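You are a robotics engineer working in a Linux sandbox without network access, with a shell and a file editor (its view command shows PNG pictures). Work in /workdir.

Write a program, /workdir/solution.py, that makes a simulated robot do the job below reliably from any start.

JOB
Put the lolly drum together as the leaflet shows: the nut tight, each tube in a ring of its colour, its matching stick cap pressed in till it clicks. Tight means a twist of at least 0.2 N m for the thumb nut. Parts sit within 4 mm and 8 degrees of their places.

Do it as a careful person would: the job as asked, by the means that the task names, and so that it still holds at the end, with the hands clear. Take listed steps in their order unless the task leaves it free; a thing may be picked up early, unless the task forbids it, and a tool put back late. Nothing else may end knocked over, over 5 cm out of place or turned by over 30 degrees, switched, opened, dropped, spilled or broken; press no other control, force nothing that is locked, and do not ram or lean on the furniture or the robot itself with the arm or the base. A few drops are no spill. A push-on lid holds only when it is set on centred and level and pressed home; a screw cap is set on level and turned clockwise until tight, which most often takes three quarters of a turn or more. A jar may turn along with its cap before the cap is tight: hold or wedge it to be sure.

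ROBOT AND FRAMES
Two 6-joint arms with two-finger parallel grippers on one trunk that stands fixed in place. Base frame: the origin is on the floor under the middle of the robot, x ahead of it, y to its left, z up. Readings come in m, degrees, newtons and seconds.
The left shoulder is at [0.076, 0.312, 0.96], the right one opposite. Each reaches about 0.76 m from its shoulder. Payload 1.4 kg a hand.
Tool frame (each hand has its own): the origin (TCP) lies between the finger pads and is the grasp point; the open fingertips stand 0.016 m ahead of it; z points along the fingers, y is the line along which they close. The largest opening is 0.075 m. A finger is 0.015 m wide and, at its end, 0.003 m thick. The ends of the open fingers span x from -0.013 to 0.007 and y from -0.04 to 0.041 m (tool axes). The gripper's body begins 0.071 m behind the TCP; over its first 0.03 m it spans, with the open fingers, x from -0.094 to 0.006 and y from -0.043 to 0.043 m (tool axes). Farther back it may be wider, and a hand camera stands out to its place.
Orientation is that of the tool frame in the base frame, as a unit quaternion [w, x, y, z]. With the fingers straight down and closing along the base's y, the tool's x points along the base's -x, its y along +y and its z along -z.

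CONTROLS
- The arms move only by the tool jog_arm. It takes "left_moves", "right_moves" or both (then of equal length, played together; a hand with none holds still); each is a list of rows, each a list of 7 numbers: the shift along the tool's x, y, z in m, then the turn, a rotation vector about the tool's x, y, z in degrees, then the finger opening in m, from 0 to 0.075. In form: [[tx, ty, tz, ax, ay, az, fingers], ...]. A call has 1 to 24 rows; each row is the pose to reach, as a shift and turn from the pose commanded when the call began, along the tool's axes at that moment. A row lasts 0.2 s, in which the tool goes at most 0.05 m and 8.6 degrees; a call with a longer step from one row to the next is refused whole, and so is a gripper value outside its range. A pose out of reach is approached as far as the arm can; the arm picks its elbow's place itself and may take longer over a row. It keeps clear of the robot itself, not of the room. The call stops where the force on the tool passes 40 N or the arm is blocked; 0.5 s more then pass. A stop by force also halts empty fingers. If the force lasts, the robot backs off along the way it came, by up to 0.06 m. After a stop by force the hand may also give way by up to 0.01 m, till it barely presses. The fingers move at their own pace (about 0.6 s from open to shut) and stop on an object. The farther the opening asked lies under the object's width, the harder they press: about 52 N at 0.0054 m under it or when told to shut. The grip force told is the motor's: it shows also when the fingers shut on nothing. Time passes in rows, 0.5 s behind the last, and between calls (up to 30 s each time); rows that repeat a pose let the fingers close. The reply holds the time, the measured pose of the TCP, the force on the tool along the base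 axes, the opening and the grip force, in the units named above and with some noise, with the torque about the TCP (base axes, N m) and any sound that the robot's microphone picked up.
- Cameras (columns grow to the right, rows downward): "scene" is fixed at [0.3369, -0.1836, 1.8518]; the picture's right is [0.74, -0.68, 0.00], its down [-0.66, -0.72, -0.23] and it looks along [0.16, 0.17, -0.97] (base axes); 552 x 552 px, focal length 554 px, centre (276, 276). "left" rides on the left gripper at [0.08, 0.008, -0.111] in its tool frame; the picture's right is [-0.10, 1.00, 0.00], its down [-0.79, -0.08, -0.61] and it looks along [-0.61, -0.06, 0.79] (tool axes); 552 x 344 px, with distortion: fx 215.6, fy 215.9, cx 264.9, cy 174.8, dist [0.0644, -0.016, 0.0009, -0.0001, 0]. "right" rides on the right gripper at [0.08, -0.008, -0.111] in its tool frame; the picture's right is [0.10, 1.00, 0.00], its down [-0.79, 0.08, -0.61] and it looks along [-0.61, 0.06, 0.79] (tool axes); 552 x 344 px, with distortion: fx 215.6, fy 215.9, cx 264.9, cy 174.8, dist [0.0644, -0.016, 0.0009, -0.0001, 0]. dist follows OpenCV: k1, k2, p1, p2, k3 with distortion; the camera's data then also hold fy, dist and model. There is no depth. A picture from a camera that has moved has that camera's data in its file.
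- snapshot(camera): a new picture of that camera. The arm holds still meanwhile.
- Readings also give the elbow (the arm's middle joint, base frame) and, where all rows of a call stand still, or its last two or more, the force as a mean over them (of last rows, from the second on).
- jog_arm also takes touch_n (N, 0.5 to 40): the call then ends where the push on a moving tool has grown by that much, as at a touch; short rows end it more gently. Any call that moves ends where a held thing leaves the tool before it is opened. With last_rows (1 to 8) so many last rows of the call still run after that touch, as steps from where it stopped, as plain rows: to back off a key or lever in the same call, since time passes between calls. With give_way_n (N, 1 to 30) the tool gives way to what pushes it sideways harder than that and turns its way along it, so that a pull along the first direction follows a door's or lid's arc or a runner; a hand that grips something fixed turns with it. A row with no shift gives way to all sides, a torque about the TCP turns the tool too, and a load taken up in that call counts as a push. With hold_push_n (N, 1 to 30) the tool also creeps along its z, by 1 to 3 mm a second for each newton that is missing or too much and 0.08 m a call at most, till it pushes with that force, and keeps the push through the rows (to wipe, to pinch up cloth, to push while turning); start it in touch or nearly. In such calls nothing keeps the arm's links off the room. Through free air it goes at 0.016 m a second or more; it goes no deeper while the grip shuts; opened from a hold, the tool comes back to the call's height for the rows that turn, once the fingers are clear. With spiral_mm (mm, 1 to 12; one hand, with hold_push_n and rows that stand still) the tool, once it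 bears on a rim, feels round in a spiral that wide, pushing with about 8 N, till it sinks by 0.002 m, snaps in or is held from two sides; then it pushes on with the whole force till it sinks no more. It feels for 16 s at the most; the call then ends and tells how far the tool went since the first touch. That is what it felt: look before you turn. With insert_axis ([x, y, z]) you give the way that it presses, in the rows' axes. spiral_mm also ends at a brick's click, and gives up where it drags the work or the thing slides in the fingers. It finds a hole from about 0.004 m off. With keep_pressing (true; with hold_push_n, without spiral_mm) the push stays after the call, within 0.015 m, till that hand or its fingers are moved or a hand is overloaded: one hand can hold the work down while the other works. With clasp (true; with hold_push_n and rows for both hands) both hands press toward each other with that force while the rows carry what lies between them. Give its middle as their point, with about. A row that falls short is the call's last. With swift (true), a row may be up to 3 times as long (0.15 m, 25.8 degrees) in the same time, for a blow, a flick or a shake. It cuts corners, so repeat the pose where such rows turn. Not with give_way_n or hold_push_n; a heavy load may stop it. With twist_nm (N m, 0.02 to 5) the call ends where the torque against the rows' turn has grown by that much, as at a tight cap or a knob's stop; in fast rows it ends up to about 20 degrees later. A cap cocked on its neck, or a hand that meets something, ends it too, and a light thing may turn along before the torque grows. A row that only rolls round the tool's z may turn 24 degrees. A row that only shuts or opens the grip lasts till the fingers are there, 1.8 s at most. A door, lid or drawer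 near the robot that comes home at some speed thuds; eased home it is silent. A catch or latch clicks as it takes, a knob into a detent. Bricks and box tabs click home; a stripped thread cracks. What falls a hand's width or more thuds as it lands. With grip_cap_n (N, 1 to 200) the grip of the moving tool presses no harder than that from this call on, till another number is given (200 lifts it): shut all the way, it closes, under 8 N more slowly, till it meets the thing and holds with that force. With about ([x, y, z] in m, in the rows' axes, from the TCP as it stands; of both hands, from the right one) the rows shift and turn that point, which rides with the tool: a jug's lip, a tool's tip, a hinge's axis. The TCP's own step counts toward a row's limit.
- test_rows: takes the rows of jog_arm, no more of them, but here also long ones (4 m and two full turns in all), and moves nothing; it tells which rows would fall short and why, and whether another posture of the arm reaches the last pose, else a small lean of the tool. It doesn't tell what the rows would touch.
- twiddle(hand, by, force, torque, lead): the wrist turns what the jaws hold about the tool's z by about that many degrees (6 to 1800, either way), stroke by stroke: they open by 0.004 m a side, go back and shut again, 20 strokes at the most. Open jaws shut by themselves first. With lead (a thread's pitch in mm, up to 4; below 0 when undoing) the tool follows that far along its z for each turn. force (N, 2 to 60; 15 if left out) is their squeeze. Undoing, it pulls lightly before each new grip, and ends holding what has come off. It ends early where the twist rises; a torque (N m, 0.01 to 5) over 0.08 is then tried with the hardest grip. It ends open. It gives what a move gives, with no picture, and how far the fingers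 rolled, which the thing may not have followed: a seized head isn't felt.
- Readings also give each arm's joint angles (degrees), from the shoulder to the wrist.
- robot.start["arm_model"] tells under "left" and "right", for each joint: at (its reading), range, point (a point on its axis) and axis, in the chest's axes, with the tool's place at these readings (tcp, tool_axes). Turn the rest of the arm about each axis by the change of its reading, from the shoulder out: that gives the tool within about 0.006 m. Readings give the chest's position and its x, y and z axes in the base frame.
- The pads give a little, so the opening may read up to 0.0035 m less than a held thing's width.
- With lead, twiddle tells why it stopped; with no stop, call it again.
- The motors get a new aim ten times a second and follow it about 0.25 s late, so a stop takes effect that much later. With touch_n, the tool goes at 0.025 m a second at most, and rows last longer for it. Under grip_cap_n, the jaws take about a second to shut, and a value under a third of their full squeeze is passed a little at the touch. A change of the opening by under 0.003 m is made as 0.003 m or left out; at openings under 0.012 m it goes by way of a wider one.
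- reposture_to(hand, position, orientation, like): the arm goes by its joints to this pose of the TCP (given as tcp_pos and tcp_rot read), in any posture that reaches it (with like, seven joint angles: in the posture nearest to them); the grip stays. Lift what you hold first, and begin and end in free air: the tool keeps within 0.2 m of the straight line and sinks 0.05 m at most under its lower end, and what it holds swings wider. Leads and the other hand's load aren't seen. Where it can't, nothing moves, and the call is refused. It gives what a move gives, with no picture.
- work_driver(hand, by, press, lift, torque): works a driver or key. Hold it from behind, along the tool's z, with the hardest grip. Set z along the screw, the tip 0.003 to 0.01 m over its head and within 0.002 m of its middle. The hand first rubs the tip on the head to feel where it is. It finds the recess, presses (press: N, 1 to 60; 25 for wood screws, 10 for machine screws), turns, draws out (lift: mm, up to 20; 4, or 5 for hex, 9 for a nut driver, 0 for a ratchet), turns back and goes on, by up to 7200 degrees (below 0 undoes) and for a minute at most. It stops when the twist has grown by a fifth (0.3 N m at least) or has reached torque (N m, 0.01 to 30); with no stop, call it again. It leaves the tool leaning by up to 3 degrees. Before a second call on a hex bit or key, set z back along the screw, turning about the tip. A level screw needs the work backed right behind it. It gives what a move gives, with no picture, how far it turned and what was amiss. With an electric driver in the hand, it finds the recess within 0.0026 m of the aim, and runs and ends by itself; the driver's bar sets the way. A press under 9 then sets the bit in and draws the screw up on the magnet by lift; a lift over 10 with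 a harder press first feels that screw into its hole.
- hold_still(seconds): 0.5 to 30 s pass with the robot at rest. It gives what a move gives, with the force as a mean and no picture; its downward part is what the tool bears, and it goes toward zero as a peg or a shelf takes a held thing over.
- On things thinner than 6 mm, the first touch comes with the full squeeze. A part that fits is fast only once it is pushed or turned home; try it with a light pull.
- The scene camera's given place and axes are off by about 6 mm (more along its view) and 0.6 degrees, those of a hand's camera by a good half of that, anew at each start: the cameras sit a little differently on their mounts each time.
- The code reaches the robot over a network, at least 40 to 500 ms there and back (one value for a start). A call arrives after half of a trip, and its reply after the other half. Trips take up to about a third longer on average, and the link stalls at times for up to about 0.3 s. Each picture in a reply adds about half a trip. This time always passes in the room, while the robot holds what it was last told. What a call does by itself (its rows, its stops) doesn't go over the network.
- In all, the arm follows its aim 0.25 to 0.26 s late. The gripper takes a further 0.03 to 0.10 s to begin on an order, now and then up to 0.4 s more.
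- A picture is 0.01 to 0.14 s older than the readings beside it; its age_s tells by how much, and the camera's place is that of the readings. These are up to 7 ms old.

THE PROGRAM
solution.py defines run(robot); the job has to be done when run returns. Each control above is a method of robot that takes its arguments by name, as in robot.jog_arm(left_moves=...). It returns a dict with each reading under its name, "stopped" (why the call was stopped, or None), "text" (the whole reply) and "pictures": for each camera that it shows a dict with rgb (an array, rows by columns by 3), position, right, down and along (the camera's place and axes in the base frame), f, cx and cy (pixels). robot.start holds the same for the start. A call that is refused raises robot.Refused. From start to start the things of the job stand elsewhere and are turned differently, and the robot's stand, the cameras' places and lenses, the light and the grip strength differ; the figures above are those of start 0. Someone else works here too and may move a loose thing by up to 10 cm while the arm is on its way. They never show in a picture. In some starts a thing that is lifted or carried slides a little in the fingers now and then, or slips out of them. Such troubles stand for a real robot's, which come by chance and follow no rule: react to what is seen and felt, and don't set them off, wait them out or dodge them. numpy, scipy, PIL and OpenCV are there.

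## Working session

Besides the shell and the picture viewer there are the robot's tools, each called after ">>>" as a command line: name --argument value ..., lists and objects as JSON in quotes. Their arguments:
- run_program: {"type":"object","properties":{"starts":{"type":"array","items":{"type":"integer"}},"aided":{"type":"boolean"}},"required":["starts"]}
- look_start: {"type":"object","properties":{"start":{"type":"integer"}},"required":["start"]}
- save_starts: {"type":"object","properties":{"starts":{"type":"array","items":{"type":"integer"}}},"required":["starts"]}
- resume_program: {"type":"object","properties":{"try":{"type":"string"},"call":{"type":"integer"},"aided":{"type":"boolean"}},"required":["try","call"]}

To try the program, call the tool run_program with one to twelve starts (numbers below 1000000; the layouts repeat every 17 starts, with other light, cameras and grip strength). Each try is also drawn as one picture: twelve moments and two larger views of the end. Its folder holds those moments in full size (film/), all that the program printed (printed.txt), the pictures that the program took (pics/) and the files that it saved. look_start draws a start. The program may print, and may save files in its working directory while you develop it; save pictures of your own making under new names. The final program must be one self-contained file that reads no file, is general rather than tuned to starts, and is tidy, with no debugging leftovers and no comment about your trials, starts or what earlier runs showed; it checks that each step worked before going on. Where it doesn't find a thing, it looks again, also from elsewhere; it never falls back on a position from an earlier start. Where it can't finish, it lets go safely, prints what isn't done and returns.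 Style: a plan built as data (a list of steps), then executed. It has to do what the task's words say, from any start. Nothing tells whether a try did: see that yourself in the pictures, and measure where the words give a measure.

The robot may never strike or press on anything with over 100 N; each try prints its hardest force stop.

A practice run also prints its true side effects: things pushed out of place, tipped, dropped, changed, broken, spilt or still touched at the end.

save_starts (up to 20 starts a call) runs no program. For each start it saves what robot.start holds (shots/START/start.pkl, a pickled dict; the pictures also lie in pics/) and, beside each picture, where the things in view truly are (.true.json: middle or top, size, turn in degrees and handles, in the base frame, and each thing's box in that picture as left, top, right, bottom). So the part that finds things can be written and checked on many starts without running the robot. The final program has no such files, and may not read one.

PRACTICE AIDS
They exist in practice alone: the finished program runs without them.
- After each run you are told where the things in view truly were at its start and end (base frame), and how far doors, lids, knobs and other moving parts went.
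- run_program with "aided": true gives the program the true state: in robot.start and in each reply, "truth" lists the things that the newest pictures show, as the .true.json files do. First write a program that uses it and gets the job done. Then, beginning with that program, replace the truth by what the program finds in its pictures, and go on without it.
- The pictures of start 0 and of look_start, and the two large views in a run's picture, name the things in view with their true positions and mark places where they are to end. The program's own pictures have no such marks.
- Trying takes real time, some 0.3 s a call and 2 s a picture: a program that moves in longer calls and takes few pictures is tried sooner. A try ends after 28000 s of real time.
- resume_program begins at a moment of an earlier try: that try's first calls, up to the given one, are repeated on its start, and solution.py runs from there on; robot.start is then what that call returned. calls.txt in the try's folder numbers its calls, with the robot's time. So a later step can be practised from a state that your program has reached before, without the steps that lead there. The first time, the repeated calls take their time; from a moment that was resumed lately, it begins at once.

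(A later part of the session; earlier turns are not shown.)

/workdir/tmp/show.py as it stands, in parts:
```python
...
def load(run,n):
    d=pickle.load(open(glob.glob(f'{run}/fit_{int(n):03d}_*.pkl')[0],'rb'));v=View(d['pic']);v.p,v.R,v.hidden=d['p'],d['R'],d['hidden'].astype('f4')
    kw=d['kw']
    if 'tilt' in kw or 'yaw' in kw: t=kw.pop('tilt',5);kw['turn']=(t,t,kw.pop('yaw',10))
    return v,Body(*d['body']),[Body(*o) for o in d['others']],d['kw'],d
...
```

```bash
cd /workdir && cat dev/c_arm.py dev/x_exp.py dev/x_tricks.py dev/z_dev.py
```

```text
# ---------------------------------------------------------------- arms

SHOULDER, UPPER_ARM, FOREARM, FOREARM_BEND = 0.02, 0.264, 0.2522, 0.2402
WRIST, HAND, CRANK = 0.074, 0.1662, 0.044
STIFFNESS = np.array([80.0, 80.0, 80.0, 20.0, 10.0, 10.0])
STICTION = np.radians([0.2, 0.85, 0.4, 0.35, 0.3, 0.2])
JERKINESS = np.radians([0.08, 0.12, 0.25, 0.18, 0.15, 0.12])
WRIST_RANGE = np.radians([87.0, 87.0, 117.0])
WIDEST = 0.075
TCP, TIP = np.zeros(3), np.array([0.003, 0.0, 0.0157])

# The rim of a finger as its camera sees it, round the tip (tool x, outward from the opening, tool z).
FINGER = np.array([(-22.5, 1, -4.3), (-18.8, 1, 1.7), (-14.8, 1, 7.7), (-10.5, 1, 11.2), (-7.6, 1, 14.3), (-4.6, 1, 15.9),
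                   (-0.3, 1, 16.1), (4.7, 1, 15.7), (7.7, 1.7, 9.2), (7.7, 2.5, 5.0), (7.7, 3.1, 1.6), (7.7, 3.9, -2.8),
                   (7.7, 5, -8.0), (7.7, 6, -13.9), (7.7, 8.7, -21.0), (7.7, 11.8, -29.0)]) / 1000
FINGER_ROOT = np.array([(8, 27, -72), (8, 1, -72), (-90, 1, -72)]) / 1000

# Balls (tool x, y, z and radius) that enclose the camera, the gripper's body and the roots of the fingers.
HAND_BALLS = np.array([(80, 0, -111, 20), (45, 0, -130, 20), (-20, 0, -100, 28), (-5, 45, -70, 16), (-5, -45, -70, 16),
                       (-75, 30, -80, 20), (-75, -30, -80, 20), (-44, 0, -170, 40)]) / 1000
FINGER_BALLS = np.array([(0, 2, 8, 8), (0, 5, -20, 9), (-28, 3, -20, 9), (-5, 10, -45, 13), (-50, 5, -45, 11)]) / 1000


def tip_depth(tilt):
    """How far the fingertips reach below the TCP."""
    return -(attitude(0, tilt) @ TIP)[2]


def clearance(p, R, opening, posts):
    """How far the hand in a pose keeps from upright cylinders (x, y, radius, top)."""
    fingers = FINGER_BALLS + (0, opening / 2, 0, 0)
    balls = np.vstack([HAND_BALLS, fingers, fingers * (1, -1, 1, 1)])
    middles = p + balls[:, :3] @ R.T
    across = np.linalg.norm(middles[:, None, :2] - posts[:, :2], axis=2) - posts[:, 2]
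    above = middles[:, 2:] - posts[:, 3]
    gap = np.hypot(np.maximum(across, 0), np.maximum(above, 0)) + np.minimum(np.maximum(across, above), 0)
    return float(np.min(gap - balls[:, 3:]))


class Arm:
    """One arm, steered in joint space so that its stiction and sag can be made up for."""

    def __init__(self, robot, side):
        self.robot, self.side = robot, side
        self.sign = 1 if side == 'left' else -1
        axis = robot.start['arm_model'][side]['point']
        self.base = np.array(robot.start['chest position']) + (axis[0][0], axis[0][1], axis[1][2])
        self.heard = ''
        self.read(robot.start)
        self.aim = self.q.copy()
        self.grip = min(self.opening, WIDEST)
        self.lag = np.stack([np.zeros(6), STICTION], 1)
        self.lag_doubt = np.tile(np.diag(np.radians([0.2, 0.12]) ** 2), (6, 1, 1))
        self.droop = np.eye(3)
        self.mount = None
        self.load, self.source, self.weight = None, None, 0.0

    # Kinematics.

    def forward(self, q):
        swing, shoulder, elbow, pitch, yaw, roll = q
        out = level(np.degrees(swing))
        fore, lean = shoulder + elbow - FOREARM_BEND, np.pi - shoulder - elbow - pitch
        link, x0 = np.sin(lean) * out - np.cos(lean) * UP, -np.cos(lean) * out - np.sin(lean) * UP
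        z = np.cos(yaw) * link + np.sin(yaw) * cross(UP, out)
        x = np.cos(roll) * x0 + np.sin(roll) * cross(z, x0)
        p = (self.base + out * (SHOULDER + UPPER_ARM * np.sin(shoulder) + FOREARM * np.sin(fore))
             + UP * (UPPER_ARM * np.cos(shoulder) + FOREARM * np.cos(fore)) + WRIST * link + HAND * z + CRANK * x)
        return p, np.column_stack([x, cross(z, x), z])

    def inverse(self, p, R):
        """Joint angles for a pose, and the distance from shoulder to wrist."""
        x, z = R[:, 0], R[:, 2]
        w = p - CRANK * x - HAND * z - self.base
        swing = np.arctan2(w[1], w[0])
        out = level(np.degrees(swing))
        lean = np.arctan2(z @ out, -z[2])
        a, b = w @ out - WRIST * np.sin(lean) - SHOULDER, w[2] + WRIST * np.cos(lean)
        bend = np.arccos(np.clip((a * a + b * b - UPPER_ARM ** 2 - FOREARM ** 2) / (2 * UPPER_ARM * FOREARM), -1, 0.875))
        shoulder = np.arctan2(a, b) - np.arctan2(FOREARM * np.sin(bend), UPPER_ARM + FOREARM * np.cos(bend))
        elbow = bend + FOREARM_BEND
        x0 = -np.cos(lean) * out - np.sin(lean) * UP
        return np.array([swing, shoulder, elbow, np.pi - lean - shoulder - elbow, np.arcsin(z @ cross(UP, out)),
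                         np.arctan2(x @ cross(z, x0), x @ x0)]), np.hypot(a, b)

    def jacobian(self, q, point=TCP):
        p, R = self.forward(q)
        moved = [self.forward(q + e) for e in 1e-5 * np.eye(6)]
        return np.array([[*(a + B @ point - p - R @ point), *rotvec(B @ R.T)] for a, B in moved]).T / 1e-5

    def lean(self, p):
        """The turn from the tool's orientation as read to its true one, with the tool at p."""
        swing = rot_z(bearing(p - self.base))
        return swing @ self.droop @ swing.T

    def reaches(self, p, R, stretch=0.492):
        q, length = self.inverse(p, self.lean(p).T @ R)
        return 0.2 < length < stretch and np.all(np.abs(q[3:]) < WRIST_RANGE - np.radians([3, 7, 7]))

    # Readings.

    def read(self, reply):
        """Take the readings over; the finer TCP reading refines the joint angles."""
        side, sign = self.side, self.sign
        j = np.radians(reply[side + '_joint angles'])
        q = np.array([-sign * j[0], j[1], j[3], j[4], sign * (j[5] - np.pi / 2), -sign * j[6]])
        self.q = q + np.linalg.pinv(self.jacobian(q)[:3]) @ (reply[side + '_tcp_pos'] - self.forward(q)[0])
        self.p, self.R_read = self.forward(self.q)
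        self.opening = reply[side + '_opening']
        self.force, self.torque = np.array(reply[side + '_contact_force']), np.array(reply[side + '_wrist_torque'])
        self.heard += str(reply.get('heard') or '')
        self.reply = reply  #DEV

    @property
    def R(self):
        return self.lean(self.p) @ self.R_read

    def at(self, point):
        return self.p + self.R @ point

    def local(self, point):
        return (point - self.p) @ self.R

    def placed(self, held):
        """A body given in tool axes, in base axes."""
        return Body(held.pieces, self.at(held.p), self.R @ held.R)

    def hold(self, body):
        """Take note that a body rides with the tool."""
        self.load = Body(body.pieces, self.local(body.p), self.R.T @ body.R)

    def slant(self):
        """The tool's tilt at which its load stands upright."""
        return np.degrees(np.arctan2(-self.load.R[0, 2], -self.load.R[2, 2]))

    # The hand's camera.

    def finger_rims(self, points=FINGER):
        return [self.p + ((points + (0, self.opening / 2, 0)) * (1, side, 1)) @ self.R.T for side in (-1, 1)]

    def view(self):
        """A picture from the hand, placed by the corrected pose, with the fingers masked."""
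        view = View(self.robot.snapshot(camera=self.side)['pictures'][self.side])
        lean = self.lean(self.p)
        view.p, view.R = self.p + lean @ (view.p - self.p), lean @ view.R
        if self.mount is None:
            self.mount = self.find_mount(view)
        view.p = view.p + self.R @ self.mount
        for rim in self.finger_rims(np.vstack([FINGER, FINGER_ROOT])):
            cv2.fillPoly(view.hidden, [np.rint(view.project(rim)).astype(np.int32)], 1.0)
        view.hidden[int(view.project(self.at((0, 0, -0.068))[None])[0, 1]):] = 1.0
        view.hidden = cv2.dilate(view.hidden, np.ones((7, 7), np.uint8))
        return view

    def find_mount(self, view):
        """How far the camera sits off its given place (tool axes), from where the open fingers show."""
        rims, normals = self.finger_rims(), []
        for rim in rims:
            pixels = view.project(rim)
            along = np.gradient(pixels, axis=0)
            normal = along[:, ::-1] * (1, -1) / np.linalg.norm(along, axis=1, keepdims=True)
            normals.append(normal * np.sign(np.sum(normal * (pixels - pixels.mean(0)))))
        rims, normals, best = np.vstack(rims), np.vstack(normals), np.zeros(3)
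        for step, gap in ((0.0016, 2.0), (0.0004, 1.2), (0.0001, 1.0)):
            line = np.arange(-7, 8) * step
            shifts = best + np.stack(np.meshgrid(line, line, line), -1).reshape(-1, 3)
            pixels = view.project(rims - (shifts @ self.R.T)[:, None])
            inside, outside = (view.sample(view.maps['bright'], pixels + s * gap * normals) for s in (-1, 1))
            score = np.mean((outside - inside) / (0.1 + outside[len(shifts) // 2] + inside[len(shifts) // 2]), 1)
            best = shifts[score.argmax()]
        if score.max() < 0.1:
            raise Trouble(f'the {self.side} camera does not show its fingers')
        return best

    def level_by(self, view, body, *more):
        """Learn how the tool leans from a body that stands level; the view and the bodies turn along."""
        turn, swing = between(body.R[:, 2], UP), rot_z(bearing(self.p - self.base))
        self.droop = swing.T @ turn @ swing @ self.droop
        for thing in (view, body, *more):
            thing.p, thing.R = self.p + turn @ (thing.p - self.p), turn @ thing.R

    # Motion.

    def split(self, start, end):
        """Joint aims from start to end, each within a row's length of the one before."""
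        (a, A), (b, B) = self.forward(start), self.forward(end)
        if np.linalg.norm(b - a) < 0.047 and np.linalg.norm(rotvec(A.T @ B)) < 0.145:
            return [end]
        return self.split(start, (start + end) / 2) + self.split((start + end) / 2, end)

    def send(self, aims, grips=None, **options):
        """Play joint aims as rows; False if the robot stopped early or fell short."""
        grips = [self.grip] * len(aims) if grips is None else grips
        rows, last = [], self.aim
        for aim, grip in zip(aims, grips):
            aim = np.concatenate([aim[:3], np.clip(aim[3:], -WRIST_RANGE, WRIST_RANGE)])
            rows += [(step, grip) for step in self.split(last, aim)]
            last = aim
        for first in range(0, len(rows), 24):
            p, R = self.forward(self.aim)
            poses = [(*self.forward(aim), grip) for aim, grip in rows[first:first + 24]]
            moves = [[float(v) for v in (*((a - p) @ R), *np.degrees(rotvec(R.T @ B)), grip)] for a, B, grip in poses]
            reply = self.robot.jog_arm(**{self.side + '_moves': moves}, **options)
            self.read(reply)
            self.aim, self.grip = rows[first:first + 24][-1]
            halted = reply['stopped'] or 'out of reach' in reply['text']
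            if halted:
                self.aim = self.q.copy()
                self.lag_doubt[:, 0, 0] += np.radians(0.3) ** 2
                note('halted', self.side, mm(self.p), np.degrees(self.q))  #DEV
            elif np.linalg.norm(self.forward(self.aim)[0] - self.p) > 0.045 and self.force[2] < 6: note('FAR', mm(self.forward(self.aim)[0] - self.p))  #DEV
            if self.load is not None and self.opening < 0.005:
                raise Trouble(f'a part has slipped out of the {self.side} hand')
            if halted:
                return False
        return True

    def follow(self, path, free=True, pull=None, **options):
        """Go through joint angles: moving joints lead by their sag and stiction, the others by their sag alone."""
        aims, last, way = [], self.q, np.zeros(6)
        for q in path:
            moving = np.abs(q - last) > np.radians(0.025)
            way, last = np.where(moving, np.sign(q - last), way), np.where(moving, q, last)
            aims.append(q + self.lag[:, 0] + way * self.lag[:, 1])
            if pull is not None:
                aims[-1] += min(len(aims) / min(len(path), 3), 1) * pull @ self.jacobian(q)[:3] / STIFFNESS
        done = self.send(aims + aims[-1:], **options)
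        if done and free:
            for j in np.flatnonzero(way):
                h, doubt = np.array([1.0, way[j]]), self.lag_doubt[j] + np.diag(np.radians([0.04, 0.01]) ** 2)
                gain = doubt @ h / (h @ doubt @ h + JERKINESS[j] ** 2)
                self.lag[j] += gain * np.clip(self.aim[j] - self.q[j] - h @ self.lag[j], -0.06, 0.06)
                self.lag[j, 1] = np.clip(self.lag[j, 1], 0.3 * STICTION[j], 2.5 * STICTION[j])
                self.lag_doubt[j] = doubt - np.outer(gain, h @ doubt)
        return done

    def line(self, poses, pace):
        """Joint angles along straight lines through poses, easing in and out."""
        poses = [(self.p, self.R_read)] + [(p, self.lean(p).T @ R) for p, R in poses]
        legs = [(a, A, b - a, rotvec(A.T @ B)) for (a, A), (b, B) in zip(poses, poses[1:])]
        ends = np.cumsum([0] + [max(np.linalg.norm(d), np.linalg.norm(w) * 0.3, 1e-6) for _, _, d, w in legs])
        count = int(min(1.6 * ends[-1] / pace, ends[-1] / pace + 2)) + 1
        steps, path = np.cumsum([min(k + 1, count - k, 3) for k in range(count)]), []
        for s in ends[-1] * steps / steps[-1]:
            k = min(np.searchsorted(ends, s) - 1, len(legs) - 1)
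            (a, A, d, w), part = legs[k], (s - ends[k]) / (ends[k + 1] - ends[k])
            path.append(self.inverse(a + part * d, A @ rot(part * w))[0])
        return path

    def move(self, p, R=None, via=(), pace=0.03, **options):
        return self.follow(self.line([*via, (p, self.R if R is None else R)], pace), **options)

    def travel(self, p, R, height):
        """Up to a height, across, and down to a pose."""
        over = [np.array([*spot[:2], max(spot[2], height)]) for spot in (self.p, p)]
        if not self.move(p, R, via=[(over[0], self.R), (over[1], R)]):
            raise Trouble(f'the {self.side} arm met something on its way')

    def settle(self, goal, point=TCP, across=0.001, height=0.002, tries=8):
        """Bring a point that rides with the tool to the goal, with the shoulder and wrist joints alone."""
        for _ in range(tries):
            miss = goal - self.at(point)
            if flat(miss) < across and abs(miss[2]) < height:
                return True
            J, step = self.jacobian(self.q, point)[:3], np.zeros(6)
            step[[3, 4]] = np.linalg.solve(J[:2, [3, 4]], miss[:2])
            if abs(miss[2] - J[2] @ step) > 0.7 * height:
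                step[[1, 3, 4]] = np.linalg.solve(J[:, [1, 3, 4]], miss)
            step[np.linalg.norm(J * step, axis=0) < 0.4 * across] = 0.0
            if np.abs(step).max() > np.radians(1.5):
                self.move(self.p + miss, pace=0.01)
            else:
                self.follow([self.q + step])
        return False

    def reach(self, goal, R, point=TCP, via=(), pace=0.03, **tolerances):
        self.move(goal - R @ point, R, via, pace)
        return self.settle(goal, point, **tolerances)

    def sinking(self, point):
        """The way that a point goes for each metre that the shoulder alone lets it down."""
        way = self.jacobian(self.q, point)[:3, 1]
        return way / -way[2]

    def lower(self, depth, point):
        """Let a point down with the shoulder alone, which moves smoothly; gives how far it sank."""
        start, turn = self.at(point)[2], -depth / self.jacobian(self.q, point)[2, 1]
        self.follow([self.q + turn * part * np.eye(6)[1] for part in np.linspace(0, 1, int(depth / 0.003) + 2)[1:]], free=False)
        note('lowered', mm(depth), mm(start - self.at(point)[2]), self.force)  #DEV
        return start - self.at(point)[2]

    def relax(self):
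        """Stop pushing: aim where the joints stand."""
        self.send([(self.aim + self.q + self.lag[:, 0]) / 2, self.q + self.lag[:, 0]])

    def carry(self, weight):
        """Allow for the weight (N) that the tool bears from now on."""
        sag, self.weight = self.jacobian(self.q)[2] * (weight - self.weight) / STIFFNESS, weight
        self.lag[:, 0] += sag
        self.lag_doubt[:, 0, 0] += (sag / 2) ** 2

    def bear(self, force, rows=4, point=TCP):
        """Push with a force (base axes) from where the tool stands."""
        give = self.jacobian(self.q, point)[:3].T @ force / STIFFNESS
        aim = self.q + self.lag[:, 0] + give + np.clip(give, -self.lag[:, 1], self.lag[:, 1])
        return self.send([self.aim + (aim - self.aim) * k / rows for k in range(1, rows + 1)] + [aim] * 2)

    def fingers(self, opening, rows=1, **options):
        return self.send([self.aim] * rows, [opening] * rows, **options)


NOSCENE = False
def trick(job, arm, name): pass
def dev_start(job): return job, 0
NOSCENE = False
_LAY = np.array([[0.658,0.675,0.661,0.654,0.666,0.658,0.668,0.664,0.661,0.653,0.654,0.671,0.66,0.669,0.656,0.673,0.634],
 [0.321,0.307,0.316,0.309,0.283,0.266,0.284,0.293,0.301,0.272,0.295,0.319,0.314,0.297,0.281,0.268,0.328]]).T
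_T = dict(lay=None, n={})
def _count(key):
    _T['n'][key] = _T['n'].get(key, 0) + 1
    return _T['n'][key]
def _drop(arm):
    note('TRICK drop', arm.side)
    load, arm.load = arm.load, None
    arm.fingers(arm.opening + 0.008)
    arm.move(arm.p + 0.04 * UP)
    arm.load = load
    arm.fingers(0.0)
def trick(job, arm, name):
    n = _count(name)
    if _T["lay"] == 11 and name == "caps" and n in (2, 7, 8): _drop(arm)
    if _T['lay'] == 12 and name == 'tubes' and n in (2, 4, 6, 9): _drop(arm)
def dev_start(job):
    global NOSCENE
    lay = _T['lay'] = int(np.argmin(np.linalg.norm(_LAY - job.robot.true('plate')[0][0][:2], axis=1)))
    print('layout', lay)
    NOSCENE = lay in (3, 4)
    if lay in (5, 6):
        bear = job.left.bear
        def weak(force, **kw):
            if len(job.filled['caps']) == (2 if lay == 5 else 5) and not job.aside:
                note('TRICK weak'); raise Trouble('the cap has not clicked')
            return bear(force, **kw)
        job.left.bear = weak
    if lay in (7, 8):
        insert = job.insert
        def never(arm, *a):
            if len(job.filled['tubes' if lay == 7 else 'caps']) == 1: raise Trouble('TRICK never')
            return insert(arm, *a)
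        job.insert = never
    if lay in (9, 10):
        lift = job.lift
        def lift2(arm, h):
            lift(arm, h)
            if arm.load.pieces is (NUT if lay == 9 else PLATE) and _count('l') <= 2:
                if _T['n']['l'] == 2: arm.move(arm.p + 0.03 * UP)
                _drop(arm)
        job.lift = lift2
    if lay in (13, 14):
        line_up = job.line_up
        def line_up2(arm, spot, lead, leeway):
            out = line_up(arm, spot, lead, leeway)
            if lay == 13 and arm is job.right and _count('u') in (2, 6): _drop(arm)
            if lay == 14 and leeway == 0.003 and _count('u') in (2, 6): _drop(arm)
            return out
        job.line_up = line_up2
    return job, 0
def save_state(job, tag): pass
import pickle as _pk
np.set_printoptions(precision=1, suppress=True, linewidth=220)
_N = [0, 0, 0]
_PICS = []
def mm(v): return (np.asarray(v) * 1e3).round(1)
def note(*a):
    with open('log.txt', 'a') as f: print('[%d %ds]' % (_N[0], _N[2]), *a, file=f)
class Spy:
    def __init__(s, robot): s.r = robot; s.start = robot.start; s.Refused = robot.Refused; s.truth = robot.start.get('truth')
    def __getattr__(s, name):
        def call(**kw):
            _N[0] += 1; r = getattr(s.r, name)(**kw)
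            _N[2] = r.get('t', _N[2])
            if r.get('truth'): s.truth = r['truth']
            if r.get('stopped'): note('STOP', r['stopped'])
            extra = {k: v for k, v in r.items() if not k.startswith(('left', 'right', 'chest', 'pictures', 'text', 'truth', 'stopped')) and k != 't' and v and 'stops so far' not in k and 'joints allow' not in k}
            extra.update({k: v for k, v in r.items() if k.startswith(('left ', 'right ')) and 'joints allow' not in k})
            if extra: note('EXTRA', extra)
            if name == 'snapshot': _PICS.append(r['pictures'][kw['camera']])
            return r
        return call
    def true(s, name):
        return [(t['centre'], t['yaw'], t['tilt']) for t in s.truth or [] if name in t['name']]
    def near(s, body):
        if not s.truth: return ''
        name = {'dark': 'nut'}.get(body.pieces[0][5], body.pieces[0][5] + (' lolly tube' if body.pieces[0][2] > .016 else ' stick'))
        L = s.true(name)
        if not L: return ''
        c, _, tilt = min(L, key=lambda t: flat(np.array(t[0]) - body.p)); P = s.true('plate')
        if not P: return ('T', mm(c).tolist(), tilt)
        d = np.array(c) - P[0][0]
        if name != 'nut': d = min((d - rot_z(P[0][1]) @ r for r, _ in RINGS), key=flat)
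        return 'T %s tilt %s' % (mm(d), tilt)
_fit = fit
def fit(view, body, others=(), **kw):
    out = _fit(view, body, others, **kw)
    _N[1] += 1
    _pk.dump(dict(pic=_PICS[-1], p=view.p.copy(), R=view.R.copy(), hidden=view.hidden > 0.5, body=(body.pieces, body.p.copy(), body.R.copy()), out=(out.p.copy(), out.R.copy()),
                  others=[(o.pieces, o.p.copy(), o.R.copy()) for o in others], kw=kw), open('fit_%03d_%03d.pkl' % (_N[1], _N[0]), 'wb'))
    note('fit', _N[1], body.pieces[0][5], len(body.pieces), 'seen', out.seen, 'sup %.2f' % out.support, 'moved', mm(out.p - body.p), 'turn', np.degrees(rotvec(out.R @ body.R.T)))
    return out

def save_state(job, tag):
    arms = (job.left, job.right); robot = job.robot
    job.robot = job.left.robot = job.right.robot = None
    keep = [a.reply for a in arms]
    for a in arms: a.reply = {k: v for k, v in a.reply.items() if k not in ('pictures', 'truth')}
    def pack(o):
        if isinstance(o, Body): return ('B', o.pieces, o.p, o.R)
        if isinstance(o, Arm): return ('A', o.side, pack(o.__dict__))
        if isinstance(o, dict): return {k: pack(v) for k, v in o.items()}
        if isinstance(o, list): return [pack(v) for v in o]
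        return o
    _pk.dump((pack(job.__dict__), list(_N)), open('state_%s.pkl' % tag, 'wb'))
    job.robot = job.left.robot = job.right.robot = robot
    note('STATE', tag)
def load_state(robot, path):
    def un(o):
        if isinstance(o, tuple) and o and isinstance(o[0], str) and o[0] == 'B': return Body(*o[1:])
        if isinstance(o, tuple) and o and isinstance(o[0], str) and o[0] == 'A':
            a = Arm.__new__(Arm); a.weight = 0.0; a.__dict__.update(un(o[2])); a.robot = robot; return a
        if isinstance(o, dict): return {k: un(v) for k, v in o.items()}
        if isinstance(o, list): return [un(v) for v in o]
        return o
    d, n = _pk.load(open(path, 'rb')); _N[:] = n
    job = Job.__new__(Job); job.__dict__.update(un(d)); job.robot = robot
    return job
def _where():
    import sys, traceback
    return '>'.join(f.name for f in traceback.extract_tb(sys.exc_info()[2])[1:])
```

```bash
cd /workdir && cat dev/head.py dev/a_geo.py dev/b_vis.py dev/b_fit.py; ls runs | tail -20; ls runs/028_start60 runs/028_start60/pics | head -40
```

```text
"""Put the lolly drum together: plate on the post, nut tight, tubes in their rings, stick caps clicked in.

Things are found from above in the scene camera's picture, then measured closely by fitting their outlines in the hand
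cameras' pictures. The arms' readings are only roughly true, so each part is lined up with its seat in one picture.
PLAN, at the end of the file, lists the steps.
"""
from contextlib import suppress

import cv2
import numpy as np
from scipy.spatial.transform import Rotation

UP = np.array([0.0, 0.0, 1.0])


# ---------------------------------------------------------------- geometry

def rot(vector):
    return Rotation.from_rotvec(vector).as_matrix()


def rotvec(matrix):
    return Rotation.from_matrix(matrix).as_rotvec()


def rot_z(degrees):
    return rot(UP * np.radians(degrees))


def level(heading):
    """The horizontal unit vector of a heading in degrees."""
    return np.array([np.cos(np.radians(heading)), np.sin(np.radians(heading)), 0.0])


def bearing(vector):
    return np.degrees(np.arctan2(vector[1], vector[0]))


def cross(a, b):
    return np.array([a[1] * b[2] - a[2] * b[1], a[2] * b[0] - a[0] * b[2], a[0] * b[1] - a[1] * b[0]])


def between(a, b):
    """The smallest rotation that takes unit vector a to b."""
    axis = cross(a, b)
    return rot(axis * np.arctan2(np.linalg.norm(axis), a @ b) / max(np.linalg.norm(axis), 1e-12))


def attitude(heading, tilt):
    """Tool orientation: fingers close level and lean from straight down by tilt toward the heading."""
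    return rot_z(heading) @ rot([0, -np.radians(tilt), 0]) @ np.diag([-1.0, 1.0, -1.0])


def wrap(angle, period=360.0):
    return (angle + period / 2) % period - period / 2


def flat(vector):
    return float(np.hypot(vector[0], vector[1]))


def ramp(x, zero, one):
    return np.clip((x - zero) / (one - zero), 0.0, 1.0)


class Trouble(Exception):
    """A step did not work out."""


# ---------------------------------------------------------------- pictures

COLOURS = ('red', 'green', 'orange')
TABLE_TINT, TABLE_BRIGHTNESS = np.array([0.76, 1.18, 1.06]), 0.52


class View:
    """A picture with its camera, and maps of how much each pixel looks like each paint."""

    def __init__(self, picture):
        u, _, vt = np.linalg.svd(np.column_stack([picture['right'], picture['down'], picture['along']]))
        self.R, self.p = u @ vt, np.array(picture['position'], float)
        self.f = np.array([picture['f'], picture.get('fy', picture['f'])])
        self.c = np.array([picture['cx'], picture['cy']]) - 0.5
        self.dist = np.array(picture.get('dist', np.zeros(5)), float)
        rgb = np.asarray(picture['rgb'], np.float32) / 255
        self.size = np.array(rgb.shape[1::-1])
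        self.hidden = np.zeros(rgb.shape[:2], np.float32)
        hue, sat, val = cv2.split(cv2.cvtColor(cv2.blur(rgb, (5, 5)), cv2.COLOR_RGB2HSV))
        table = (hue > 135) & (hue < 200) & (sat > 0.25) & (val > 0.15) & (rgb[..., 1] > 0.1)
        if table.mean() > 0.02:
            tint = np.median(rgb[table] / rgb[table].mean(1, keepdims=True), 0)
            gain = np.clip(TABLE_BRIGHTNESS / np.median(val[table]), 1.0, 2.2)
            rgb = rgb * (gain * np.clip((TABLE_TINT / tint) ** 0.7, 0.85, 1.18)).astype(np.float32)
        self.rgb = rgb
        hue, sat, val = cv2.split(cv2.cvtColor(cv2.GaussianBlur(rgb, (0, 0), 0.7), cv2.COLOR_RGB2HSV))
        hue = (hue + 60) % 360 - 60
        lit = ramp(sat * val, 0.08, 0.2)
        self.maps = {
            'red': lit * ramp(sat, 0.25, 0.6) * ramp(hue, 22, 8) * ramp(hue, -35, -20),
            'orange': lit * ramp(sat, 0.25, 0.6) * ramp(hue, 8, 18) * ramp(hue, 46, 26),
            'green': lit * ramp(sat, 0.2, 0.5) * ramp(hue, 70, 100) * ramp(hue, 165, 145),
            'blue': lit * ramp(sat, 0.45, 0.7) * ramp(hue, 185, 197) * ramp(hue, 235, 220),
            'dark': ramp(val, 0.36, 0.14) * (1 - ramp(sat * val, 0.08, 0.16)),
            'steel': ramp(sat, 0.4, 0.15) * ramp(val, 0.15, 0.3),
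            'table': ramp(sat, 0.15, 0.3) * ramp(hue, 145, 160) * ramp(hue, 200, 188),
            'bright': val}
        self.maps['pure orange'] = self.maps['orange'] * (0.3 + 1.4 * sat ** 2)
        self.maps['painted'] = np.max([self.maps[colour] for colour in COLOURS], 0)

    def distort(self, xy):
        k1, k2, p1, p2, k3 = self.dist
        x, y = xy[..., 0], xy[..., 1]
        r2 = np.minimum(x * x + y * y, 3.5)
        k = 1 + r2 * (k1 + r2 * (k2 + r2 * k3))
        return np.stack([x * k + 2 * p1 * x * y + p2 * (r2 + 2 * x * x),
                         y * k + p1 * (r2 + 2 * y * y) + 2 * p2 * x * y], -1)

    def project(self, points):
        q = (points - self.p) @ self.R
        return self.distort(q[..., :2] / np.maximum(q[..., 2:], 1e-3)) * self.f + self.c

    def rays(self, pixels):
        want = (pixels - self.c) / self.f
        xy = want.copy()
        for _ in range(6):
            xy += want - self.distort(xy)
        return np.concatenate([xy, np.ones_like(xy[..., :1])], -1) @ self.R.T

    def shows(self, pixels, margin=3):
        inside = np.all((pixels > margin) & (pixels < self.size - 1 - margin), -1)
        return inside & (self.sample(self.hidden, pixels) < 0.5)

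    @staticmethod
    def sample(image, pixels):
        xy = np.clip(pixels, -1e4, 1e4).astype(np.float32)
        values = cv2.remap(image, xy.reshape(len(xy), -1, 2), None, cv2.INTER_LINEAR, borderMode=cv2.BORDER_REPLICATE)
        return values.reshape(xy.shape[:-1] + image.shape[2:])

    def paint(self, name, points):
        return self.sample(self.maps[name], self.project(points))
class Body:
    """Upright cylinders (x, y, radius, foot, top, paint) that move as one."""

    def __init__(self, pieces, p, R=np.eye(3)):
        self.pieces, self.p, self.R = pieces, np.array(p, float), R
        self.seen, self.support = 0, 0.0

    def at(self, local):
        return self.p + np.asarray(local) @ self.R.T

    def moved(self, shift):
        return Body(self.pieces, self.p + shift, self.R)

    def turned(self, turn, pivot=0.0):
        """The body, turned about the point of its axis at the height of pivot."""
        return Body(self.pieces, self.at(pivot * UP) - turn @ self.R @ (pivot * UP), turn @ self.R)

    @property
    def yaw(self):
        return np.degrees(np.arctan2(self.R[1, 0], self.R[0, 0]))

    @property
    def tilt(self):
        return np.degrees(np.arccos(min(self.R[2, 2], 1.0)))

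    def depths(self, origin, rays):
        """How far along each ray each piece is met (inf where it is missed)."""
        x, y, r, z0, z1 = np.array([piece[:5] for piece in self.pieces]).T
        o, d = (origin - self.p) @ self.R, rays @ self.R
        dx, dy, dz = (d[:, k:k + 1] for k in range(3))
        ox, oy, dz = o[0] - x, o[1] - y, dz + 1e-12
        a, b = dx * dx + dy * dy + 1e-12, ox * dx + oy * dy
        square = b * b - a * (ox * ox + oy * oy - r * r)
        root = np.sqrt(np.maximum(square, 0))
        ta, tb = (z0 - o[2]) / dz, (z1 - o[2]) / dz
        near = np.maximum((-b - root) / a, np.minimum(ta, tb))
        far = np.minimum((-b + root) / a, np.maximum(ta, tb))
        return np.where((square > 0) & (near <= far) & (near > 0), near, np.inf)

    def outline(self, view, others=(), spacing=2.5):
        """Visible edge points: body coordinates, picture normals, paints inside and outside."""
        eye = (view.p - self.p) @ self.R
        points, tangents, outward, owner = [], [], [], []
        for k, (x, y, r, z0, z1, paint) in enumerate(self.pieces):
            if paint == 'blind':
                continue
            step = spacing * np.linalg.norm(eye - (x, y, z1)) / view.f[0]
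            a = np.linspace(0, 2 * np.pi, int(np.clip(2 * np.pi * r / step, 12, 160)), endpoint=False)
            radial = np.stack([np.cos(a), np.sin(a), 0 * a], -1)
            for z in ([z1] if z1 - z0 < 5e-4 else [z0, z1]):
                points.append((x, y, z) + r * radial)
                tangents.append(np.cross(UP, radial))
                outward.append(radial)
                owner.append(np.full(len(a), k))
            gap = np.hypot(eye[0] - x, eye[1] - y)
            count = int(min((z1 - z0) * gap / np.linalg.norm(eye - (x, y, z1)) / step, 30))
            if count and gap > r:
                z = z0 + (np.arange(count) + 0.5) * (z1 - z0) / count
                for sign in (-1, 1):
                    a = np.arctan2(eye[1] - y, eye[0] - x) + sign * np.arccos(r / gap)
                    side = np.array([np.cos(a), np.sin(a), 0])
                    points.append((x, y, 0) + r * side + np.outer(z, UP))
                    tangents.append(np.tile(UP, (count, 1)))
                    outward.append(np.tile(side, (count, 1)))
                    owner.append(np.full(count, k))
        points, tangents, outward, owner = map(np.concatenate, (points, tangents, outward, owner))
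        pixels = view.project(self.at(points))
        depth = (self.at(points) - view.p) @ view.R[:, 2]
        along = view.project(self.at(points + 1e-4 * tangents)) - pixels
        normals = along[:, ::-1] * (1, -1) / (np.linalg.norm(along, axis=1, keepdims=True) + 1e-9)
        away = view.project(self.at(points + 1e-4 * outward)) - pixels
        normals *= np.where(np.sum(normals * away, 1, keepdims=True) < 0, -1, 1)
        bodies = [self, *others]
        paints = np.array([piece[5] for body in bodies for piece in body.pieces] + ['none'])

        def met(offset):
            rays = view.rays(pixels + offset * normals)
            table = np.hstack([body.depths(view.p, rays) for body in bodies] + [np.full((len(rays), 1), 99.0)])
            return table.argmin(1), table.min(1)
        (inner, _), (outer, outer_depth) = met(-0.6), met(0.6)
        keep = view.shows(pixels) & (depth > 0.02) & (inner == owner) & (outer != owner)
        keep &= (outer_depth > depth - 0.004) & (paints[inner] != paints[outer])
        self.owner = owner[keep]  #DEV
        return points[keep], normals[keep], paints[inner][keep], paints[outer][keep]


def contrast(view, pixels, inner, outer):
    """For pixels across edges: a value that falls where the expected edge is, and whether there is one."""
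    out = np.zeros(pixels.shape[:2], np.float32)
    known = np.zeros(len(pixels), bool)
    cues = [(inner == 'bore', 'bright', -2)]
    cues += [(side == paint.split()[-1], paint, sign) for side, sign in ((inner, 1), (outer, -1))
             for paint in ('red', 'green', 'pure orange', 'dark')]
    cues += [(inner == 'shiny', 'bright', 2), (outer == 'shiny', 'bright', -2)]
    for pick, paint, sign in cues:
        pick = pick & ~known
        if pick.any():
            out[pick] = sign * view.sample(view.maps[paint], pixels[pick])
            known |= pick
    return out, known


def find_edges(view, pixels, normals, inner, outer, reach):
    """Where the edge truly lies along each normal (pixels), and how plain it is."""
    steps = np.arange(-reach - 3, reach + 3.1, 0.5)
    path = pixels[:, None] + steps[:, None] * normals[:, None]
    rgb = view.sample(view.rgb, path)
    value, known = contrast(view, path, inner, outer)
    change = 3.2 * np.linalg.norm(rgb[:, 4:-8] - rgb[:, 8:-4], axis=2)
    fall = value[:, 3:-9] - value[:, 9:-3]
    response = np.where(known[:, None], np.maximum(fall, 0) * np.sqrt(np.minimum(change, 1.5) + 0.1), change)
    offsets = steps[6:-6]
    response *= view.sample(view.hidden, path[:, 6:-6]) < 0.5
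    best = np.argmax(np.minimum(response, 0.3 + 0.2 * response) * (1 - 0.3 * (offsets / reach) ** 2), 1)
    rows = np.arange(len(pixels))
    window = rgb[rows[:, None], best[:, None] + np.arange(1, 12)]
    way = window[:, 0] - window[:, -1]
    slope = np.maximum(np.einsum('nkc,nc->nk', window[:, :-2] - window[:, 2:], way), 0) ** 2 + 1e-15
    return offsets[best] + slope @ np.arange(-2, 2.1, 0.5) / slope.sum(1), ramp(response[rows, best], 0.05, 0.25)


def shift_onto(view, body, others, reach):
    """Slide the body across the picture to where its outline matches best."""
    points, normals, inner, outer = body.outline(view, others, spacing=5)
    if len(points) < 8:
        return
    pixels = view.project(body.at(points))
    line = np.arange(-reach, reach + 1, 2.0)
    shifts = np.stack(np.meshgrid(line, line), -1).reshape(-1, 2)
    a, b = ((pixels + s * normals)[:, None] + shifts for s in (-2.5, 2.5))
    (inside, known), (outside, _) = contrast(view, a, inner, outer), contrast(view, b, inner, outer)
    change = 1.6 * np.linalg.norm(view.sample(view.rgb, a) - view.sample(view.rgb, b), axis=2)
    score = np.where(known[:, None], np.clip(inside - outside, -0.3, 0.6), np.minimum(change, 0.3))
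    score = np.mean(score * view.shows(b), 0)
    best = shifts[np.argmax(score * (1 - 0.15 * np.sum(shifts ** 2, 1) / reach ** 2))]
    middle = body.at(points.mean(0))
    ray = view.rays(view.project(middle) + best)
    body.p = body.p + view.p + ray * np.linalg.norm(middle - view.p) / np.linalg.norm(ray) - middle


def fit(view, body, others=(), slide=0, reaches=(6, 4, 2.5, 2), shift=(0.02, 0.02, 0.02), turn=(5, 5, 10), pivot=0.0):
    """The body, moved to match the picture.

    Its axis at the height of pivot may be off by shift (m), and the body by turn (degrees); both are given for the
    level line of sight, the level line across it and the upright. Slide and reaches (pixels) say how far to search.
    """
    pivot = pivot * UP
    p0, R0, body = body.at(pivot), body.R, body.moved(0.0)
    axes = np.kron(np.eye(2), rot_z(bearing(p0 - view.p)))
    prior = axes @ np.diag(1 / np.array([*shift, *np.radians(turn)]) ** 2) @ axes.T
    if slide:
        shift_onto(view, body, others, slide)
    for reach in reaches:
        points, normals, inner, outer = body.outline(view, others)
        if len(points) < 8:
            return body
        pixels = view.project(body.at(points))
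        offset, weight = find_edges(view, pixels, normals, inner, outer, reach)
        target = np.sum(pixels * normals, 1) + offset
        for scale in (reach, reach / 2, reach / 3):
            world, centre = body.at(points), body.at(pivot)
            across = np.sum(view.project(world) * normals, 1)
            slope = np.stack([np.sum(view.project(world + e) * normals, 1) - across for e in 1e-5 * np.eye(3)], 1) / 1e-5
            J = np.hstack([slope, np.cross(world - centre, slope)])
            miss = target - across
            w = weight / (1 + (miss / scale) ** 2) ** 2 / 1.5 ** 2
            drift = np.concatenate([centre - p0, rotvec(body.R @ R0.T)])
            step = np.linalg.solve(J.T @ (J * w[:, None]) + prior, J.T @ (w * miss) - prior @ drift)
            body.R = rot(step[3:]) @ body.R
            body.p = centre + step[:3] - body.R @ pivot
        miss = miss - J @ step
    good = (weight > 0.3) & (np.abs(miss) < 1.0)
    body.seen, body.support = int(good.sum()), good.mean()
    body.dbg = (points, normals, inner, outer, target, weight, miss)  #DEV
    body.spread = np.sqrt(np.diag(np.linalg.inv(J.T @ (J * w[:, None]) + prior)))  #DEV
    return body


def locate(view, guesses, others=(), least=0.5, slide=0, **options):
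    """Where a thing stands: the first guess is fitted, and if that matches poorly, all are, searching wider."""
    found = fit(view, guesses[0], others, slide=slide, **options)
    if found.support < least + 0.15:
        wider = {**options, 'slide': max(slide, 24), 'reaches': (10, 8, 6, 4, 2.5, 2)}
        found = max([found] + [fit(view, guess, others, **wider) for guess in guesses], key=lambda body: body.support)
    if found.support < least or found.seen < 10:
        raise Trouble('a thing does not show where it was expected')
    return found
026_start58
026_start59
026_start60
026_start61
026_start62
026_start63
026_start64
026_start65
027_start4
027_start5
027_start6
028_start56
028_start57
028_start58
028_start59
028_start60
028_start61
028_start62
028_start64
028_start65
runs/028_start60:
calls.txt
film
film.png
fit_001_005.pkl
fit_002_005.pkl
fit_003_007.pkl
fit_004_009.pkl
fit_005_015.pkl
fit_006_015.pkl
fit_007_017.pkl
fit_008_017.pkl
fit_009_023.pkl
fit_010_023.pkl
fit_011_025.pkl
fit_012_032.pkl
fit_013_040.pkl
fit_014_042.pkl
fit_015_044.pkl
fit_016_048.pkl
fit_017_051.pkl
fit_018_053.pkl
fit_019_069.pkl
fit_020_069.pkl
fit_021_077.pkl
fit_022_077.pkl
fit_023_085.pkl
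fit_024_085.pkl
fit_025_093.pkl
fit_026_093.pkl
log.txt
pics
printed.txt
solution.py

runs/028_start60/pics:
000_left.json
000_left.png
000_right.json
000_right.png
```

```bash
cd /workdir && grep -v " fit " runs/028_start60/log.txt | tail -60 | cut -c1-200; ls runs/028_start60/pics | grep png | tr '\n' ' '; cat tmp/lib.py | head -60
```

```text
[0 0s] ===== 0 survey 0.0
[3 5s] survey drum [590.  40. 720.] 0 1.15
[3 5s] survey plate [650. 268. 720.] -90 0.92
[3 5s] survey tubes [ 530. -238.  720.] -105 0.41
[3 5s] survey caps [462. 270. 720.] -96 0.38
[3 5s] survey nut [446. 116. 720.] 0 1.05
[3 5s] ===== 1 fit_plate 0.0
[5 11s] choose left [650. 268. 744.] [ 44. -48.  40.] ahead -3
[13 27s] shut [1.7 1.4 0.1] 0.0376 [2.1 1.  1.9]
[17 34s] plate off [-4.   9.8 49.4] [-5.  10.2] [-0.2  0.1 -1. ] 0
[23 41s] plate off [-0.1 -1.1 46.4] [-0.7 -0.9] [ 0.1 -0.   0.5] 0
[24 44s] lowered 17.4 16.7 [-7.4  3.6 -4.4]
[25 44s] plate off [-2.3  1.  30.1] [-3.   1.3] [-0.8 -1.5  0.2] 0
[32 53s] plate off [-0.6 -1.1 28. ] [-1.  -0.9] [ 0.4 -0.5  0.3] 0
[40 63s] plate off [ 1.3 -0.2 29.6] [0.6 0.1] [ 0.1 -0.1  0.1] 0
[41 65s] lowered 16.6 13.4 [-2.1  2.1 -2.2]
[42 65s] plate off [-1.   0.6 18. ] [-2.1  1. ] [-0.4 -1.2  0.2] 0
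[43 69s] lowered 30.0 16.8 [-6.4  3.1  0.2]
[44 69s] plate off [0.3 0.3 2.3] seated
[48 75s] plate sits [ 0.3  0.1 -0.8]
[49 81s] ===== 2 take_nut 0.0
[49 81s] choose left [446. 116. 738.] [ 20. -25.  20.] ahead -25
[55 92s] shut [ 1.5 -2.   1. ] 0.0289 [-3.5  3.6  2. ]
[56 93s] TRICK drop left
[59 98s] TROUBLE a part has slipped out of the left hand @ take_nut>lift2>_drop>fingers>send
[60 98s] ===== 2 take_nut 20.0
[66 110s] survey plate [590.  42. 720.] -83 0.93
[66 110s] survey tubes [ 530. -238.  720.] -105 0.56
[66 110s] survey caps [460. 270. 720.] -96 0.73
[66 110s] survey nut [686.  84. 720.] 0 0.66
[66 110s] choose left [686.  84. 738.] [138. -12.  44.] ahead -19
[68 119s] FAR [-23.4   5.4 -49.6]
[69 119s] TROUBLE a thing does not show where it was expected @ take_nut>locate
[70 119s] ===== 2 take_nut -20.0
[74 129s] survey plate [590.  42. 720.] -83 0.93
[74 129s] survey tubes [ 530. -238.  720.] -105 0.56
[74 129s] survey caps [460. 270. 720.] -96 0.73
[74 129s] survey nut [686.  84. 720.] 0 0.67
[74 129s] choose left [686.  84. 738.] [139. -19.  42.] ahead -19
[77 138s] TROUBLE a thing does not show where it was expected @ take_nut>locate
[78 138s] ===== 2 take_nut 35.0
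[82 148s] survey plate [592.  42. 720.] -86 0.9
[82 148s] survey tubes [ 530. -238.  720.] -105 0.56
[82 148s] survey caps [460. 270. 720.] -96 0.73
[82 148s] survey nut [688.  82. 720.] 0 0.66
[82 148s] choose left [688.  82. 738.] [141. -12.  44.] ahead -19
[85 157s] TROUBLE a thing does not show where it was expected @ take_nut>locate
[86 157s] ===== 2 take_nut -35.0
[90 167s] survey plate [590.  42. 720.] -86 0.92
[90 167s] survey tubes [ 530. -238.  720.] -105 0.56
[90 167s] survey caps [460. 270. 720.] -96 0.73
[90 167s] survey nut [688.  82. 720.] 0 0.68
[90 167s] choose left [688.  82. 738.] [139. -12.  44.] ahead -19
[93 176s] TROUBLE a thing does not show where it was expected @ take_nut>locate
000_left.png 000_right.png 000_scene.png 004_scene.png 007_right.png 010_left.png 012_left.png 020_right.png 022_right.png 030_right.png 032_right.png 041_right.png 051_right.png 053_right.png 056_right.png 061_right.png 065_left.png 068_left.png 076_scene.png 084_scene.png 088_left.png 089_scene.png 094_scene.png 098_left.png 099_scene.png 104_scene.png 108_left.png 109_scene.png 114_scene.png 117_left.png 118_scene.png import sys,pickle,json,os,time;sys.path[:0]=['/workdir/dev','/workdir/tmp']
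from dbg import draw,mont,calib
for f in ('a_geo','b_vis','b_fit','b_parts','c_arm'):
    if os.path.exists(f'/workdir/dev/{f}.py'): exec(compile(open(f'/workdir/dev/{f}.py').read(),f,'exec'))
def shots():
    for s in sorted(map(int,os.listdir('/workdir/shots'))):
        yield s,pickle.load(open(f'/workdir/shots/{s}/start.pkl','rb')),json.load(open(f'/workdir/shots/{s}/pics/000_scene.true.json'))['things']
```

```bash
cd /workdir && python3 - <<'E'
import json,cv2,numpy as np
from PIL import Image
ims=[]
for f in ('004_scene','076_scene','084_scene'):
    im=Image.open(f'runs/028_start60/pics/{f}.png').convert('RGB')
    d=json.load(open(f'runs/028_start60/pics/{f}.json'))
    p=np.array([0.446,0.116,0.73])-d['position']
    x,y,z=[p@np.array(d[k]) for k in ('right','down','along')]
    u,v=d['cx']+d['f']*x/z,d['cy']+d['f']*y/z
    ims.append(np.array(im.crop((int(u-60),int(v-60),int(u+60),int(v+60))).resize((480,480),Image.BICUBIC)))
Image.fromarray(np.hstack(ims)).save('tmp/a.png')
E
tail -30 runs/028_start60/printed.txt; ls runs/028_start60/pics/*true* 2>/dev/null | head
```

```text
layout 9
Trying to pick up the nut: a part has slipped out of the left hand.
Trying to pick up the nut: a thing does not show where it was expected.
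Trying to pick up the nut: a thing does not show where it was expected.
Trying to pick up the nut: a thing does not show where it was expected.
Trying to pick up the nut: a thing does not show where it was expected.
Not done: pick up the nut; draw the drum within reach of both hands; set the nut on the stud; tighten the nut; put tube 1 in a ring of its colour; put tube 2 in a ring of its colour; put tube 3 in a ring of its colour; put tube 4 in a ring of its colour; put tube 5 in a ring of its colour; put tube 6 in a ring of its colour; press stick cap 1 into a tube of its colour; press stick cap 2 into a tube of its colour; press stick cap 3 into a tube of its colour; press stick cap 4 into a tube of its colour; press stick cap 5 into a tube of its colour; press stick cap 6 into a tube of its colour.
```

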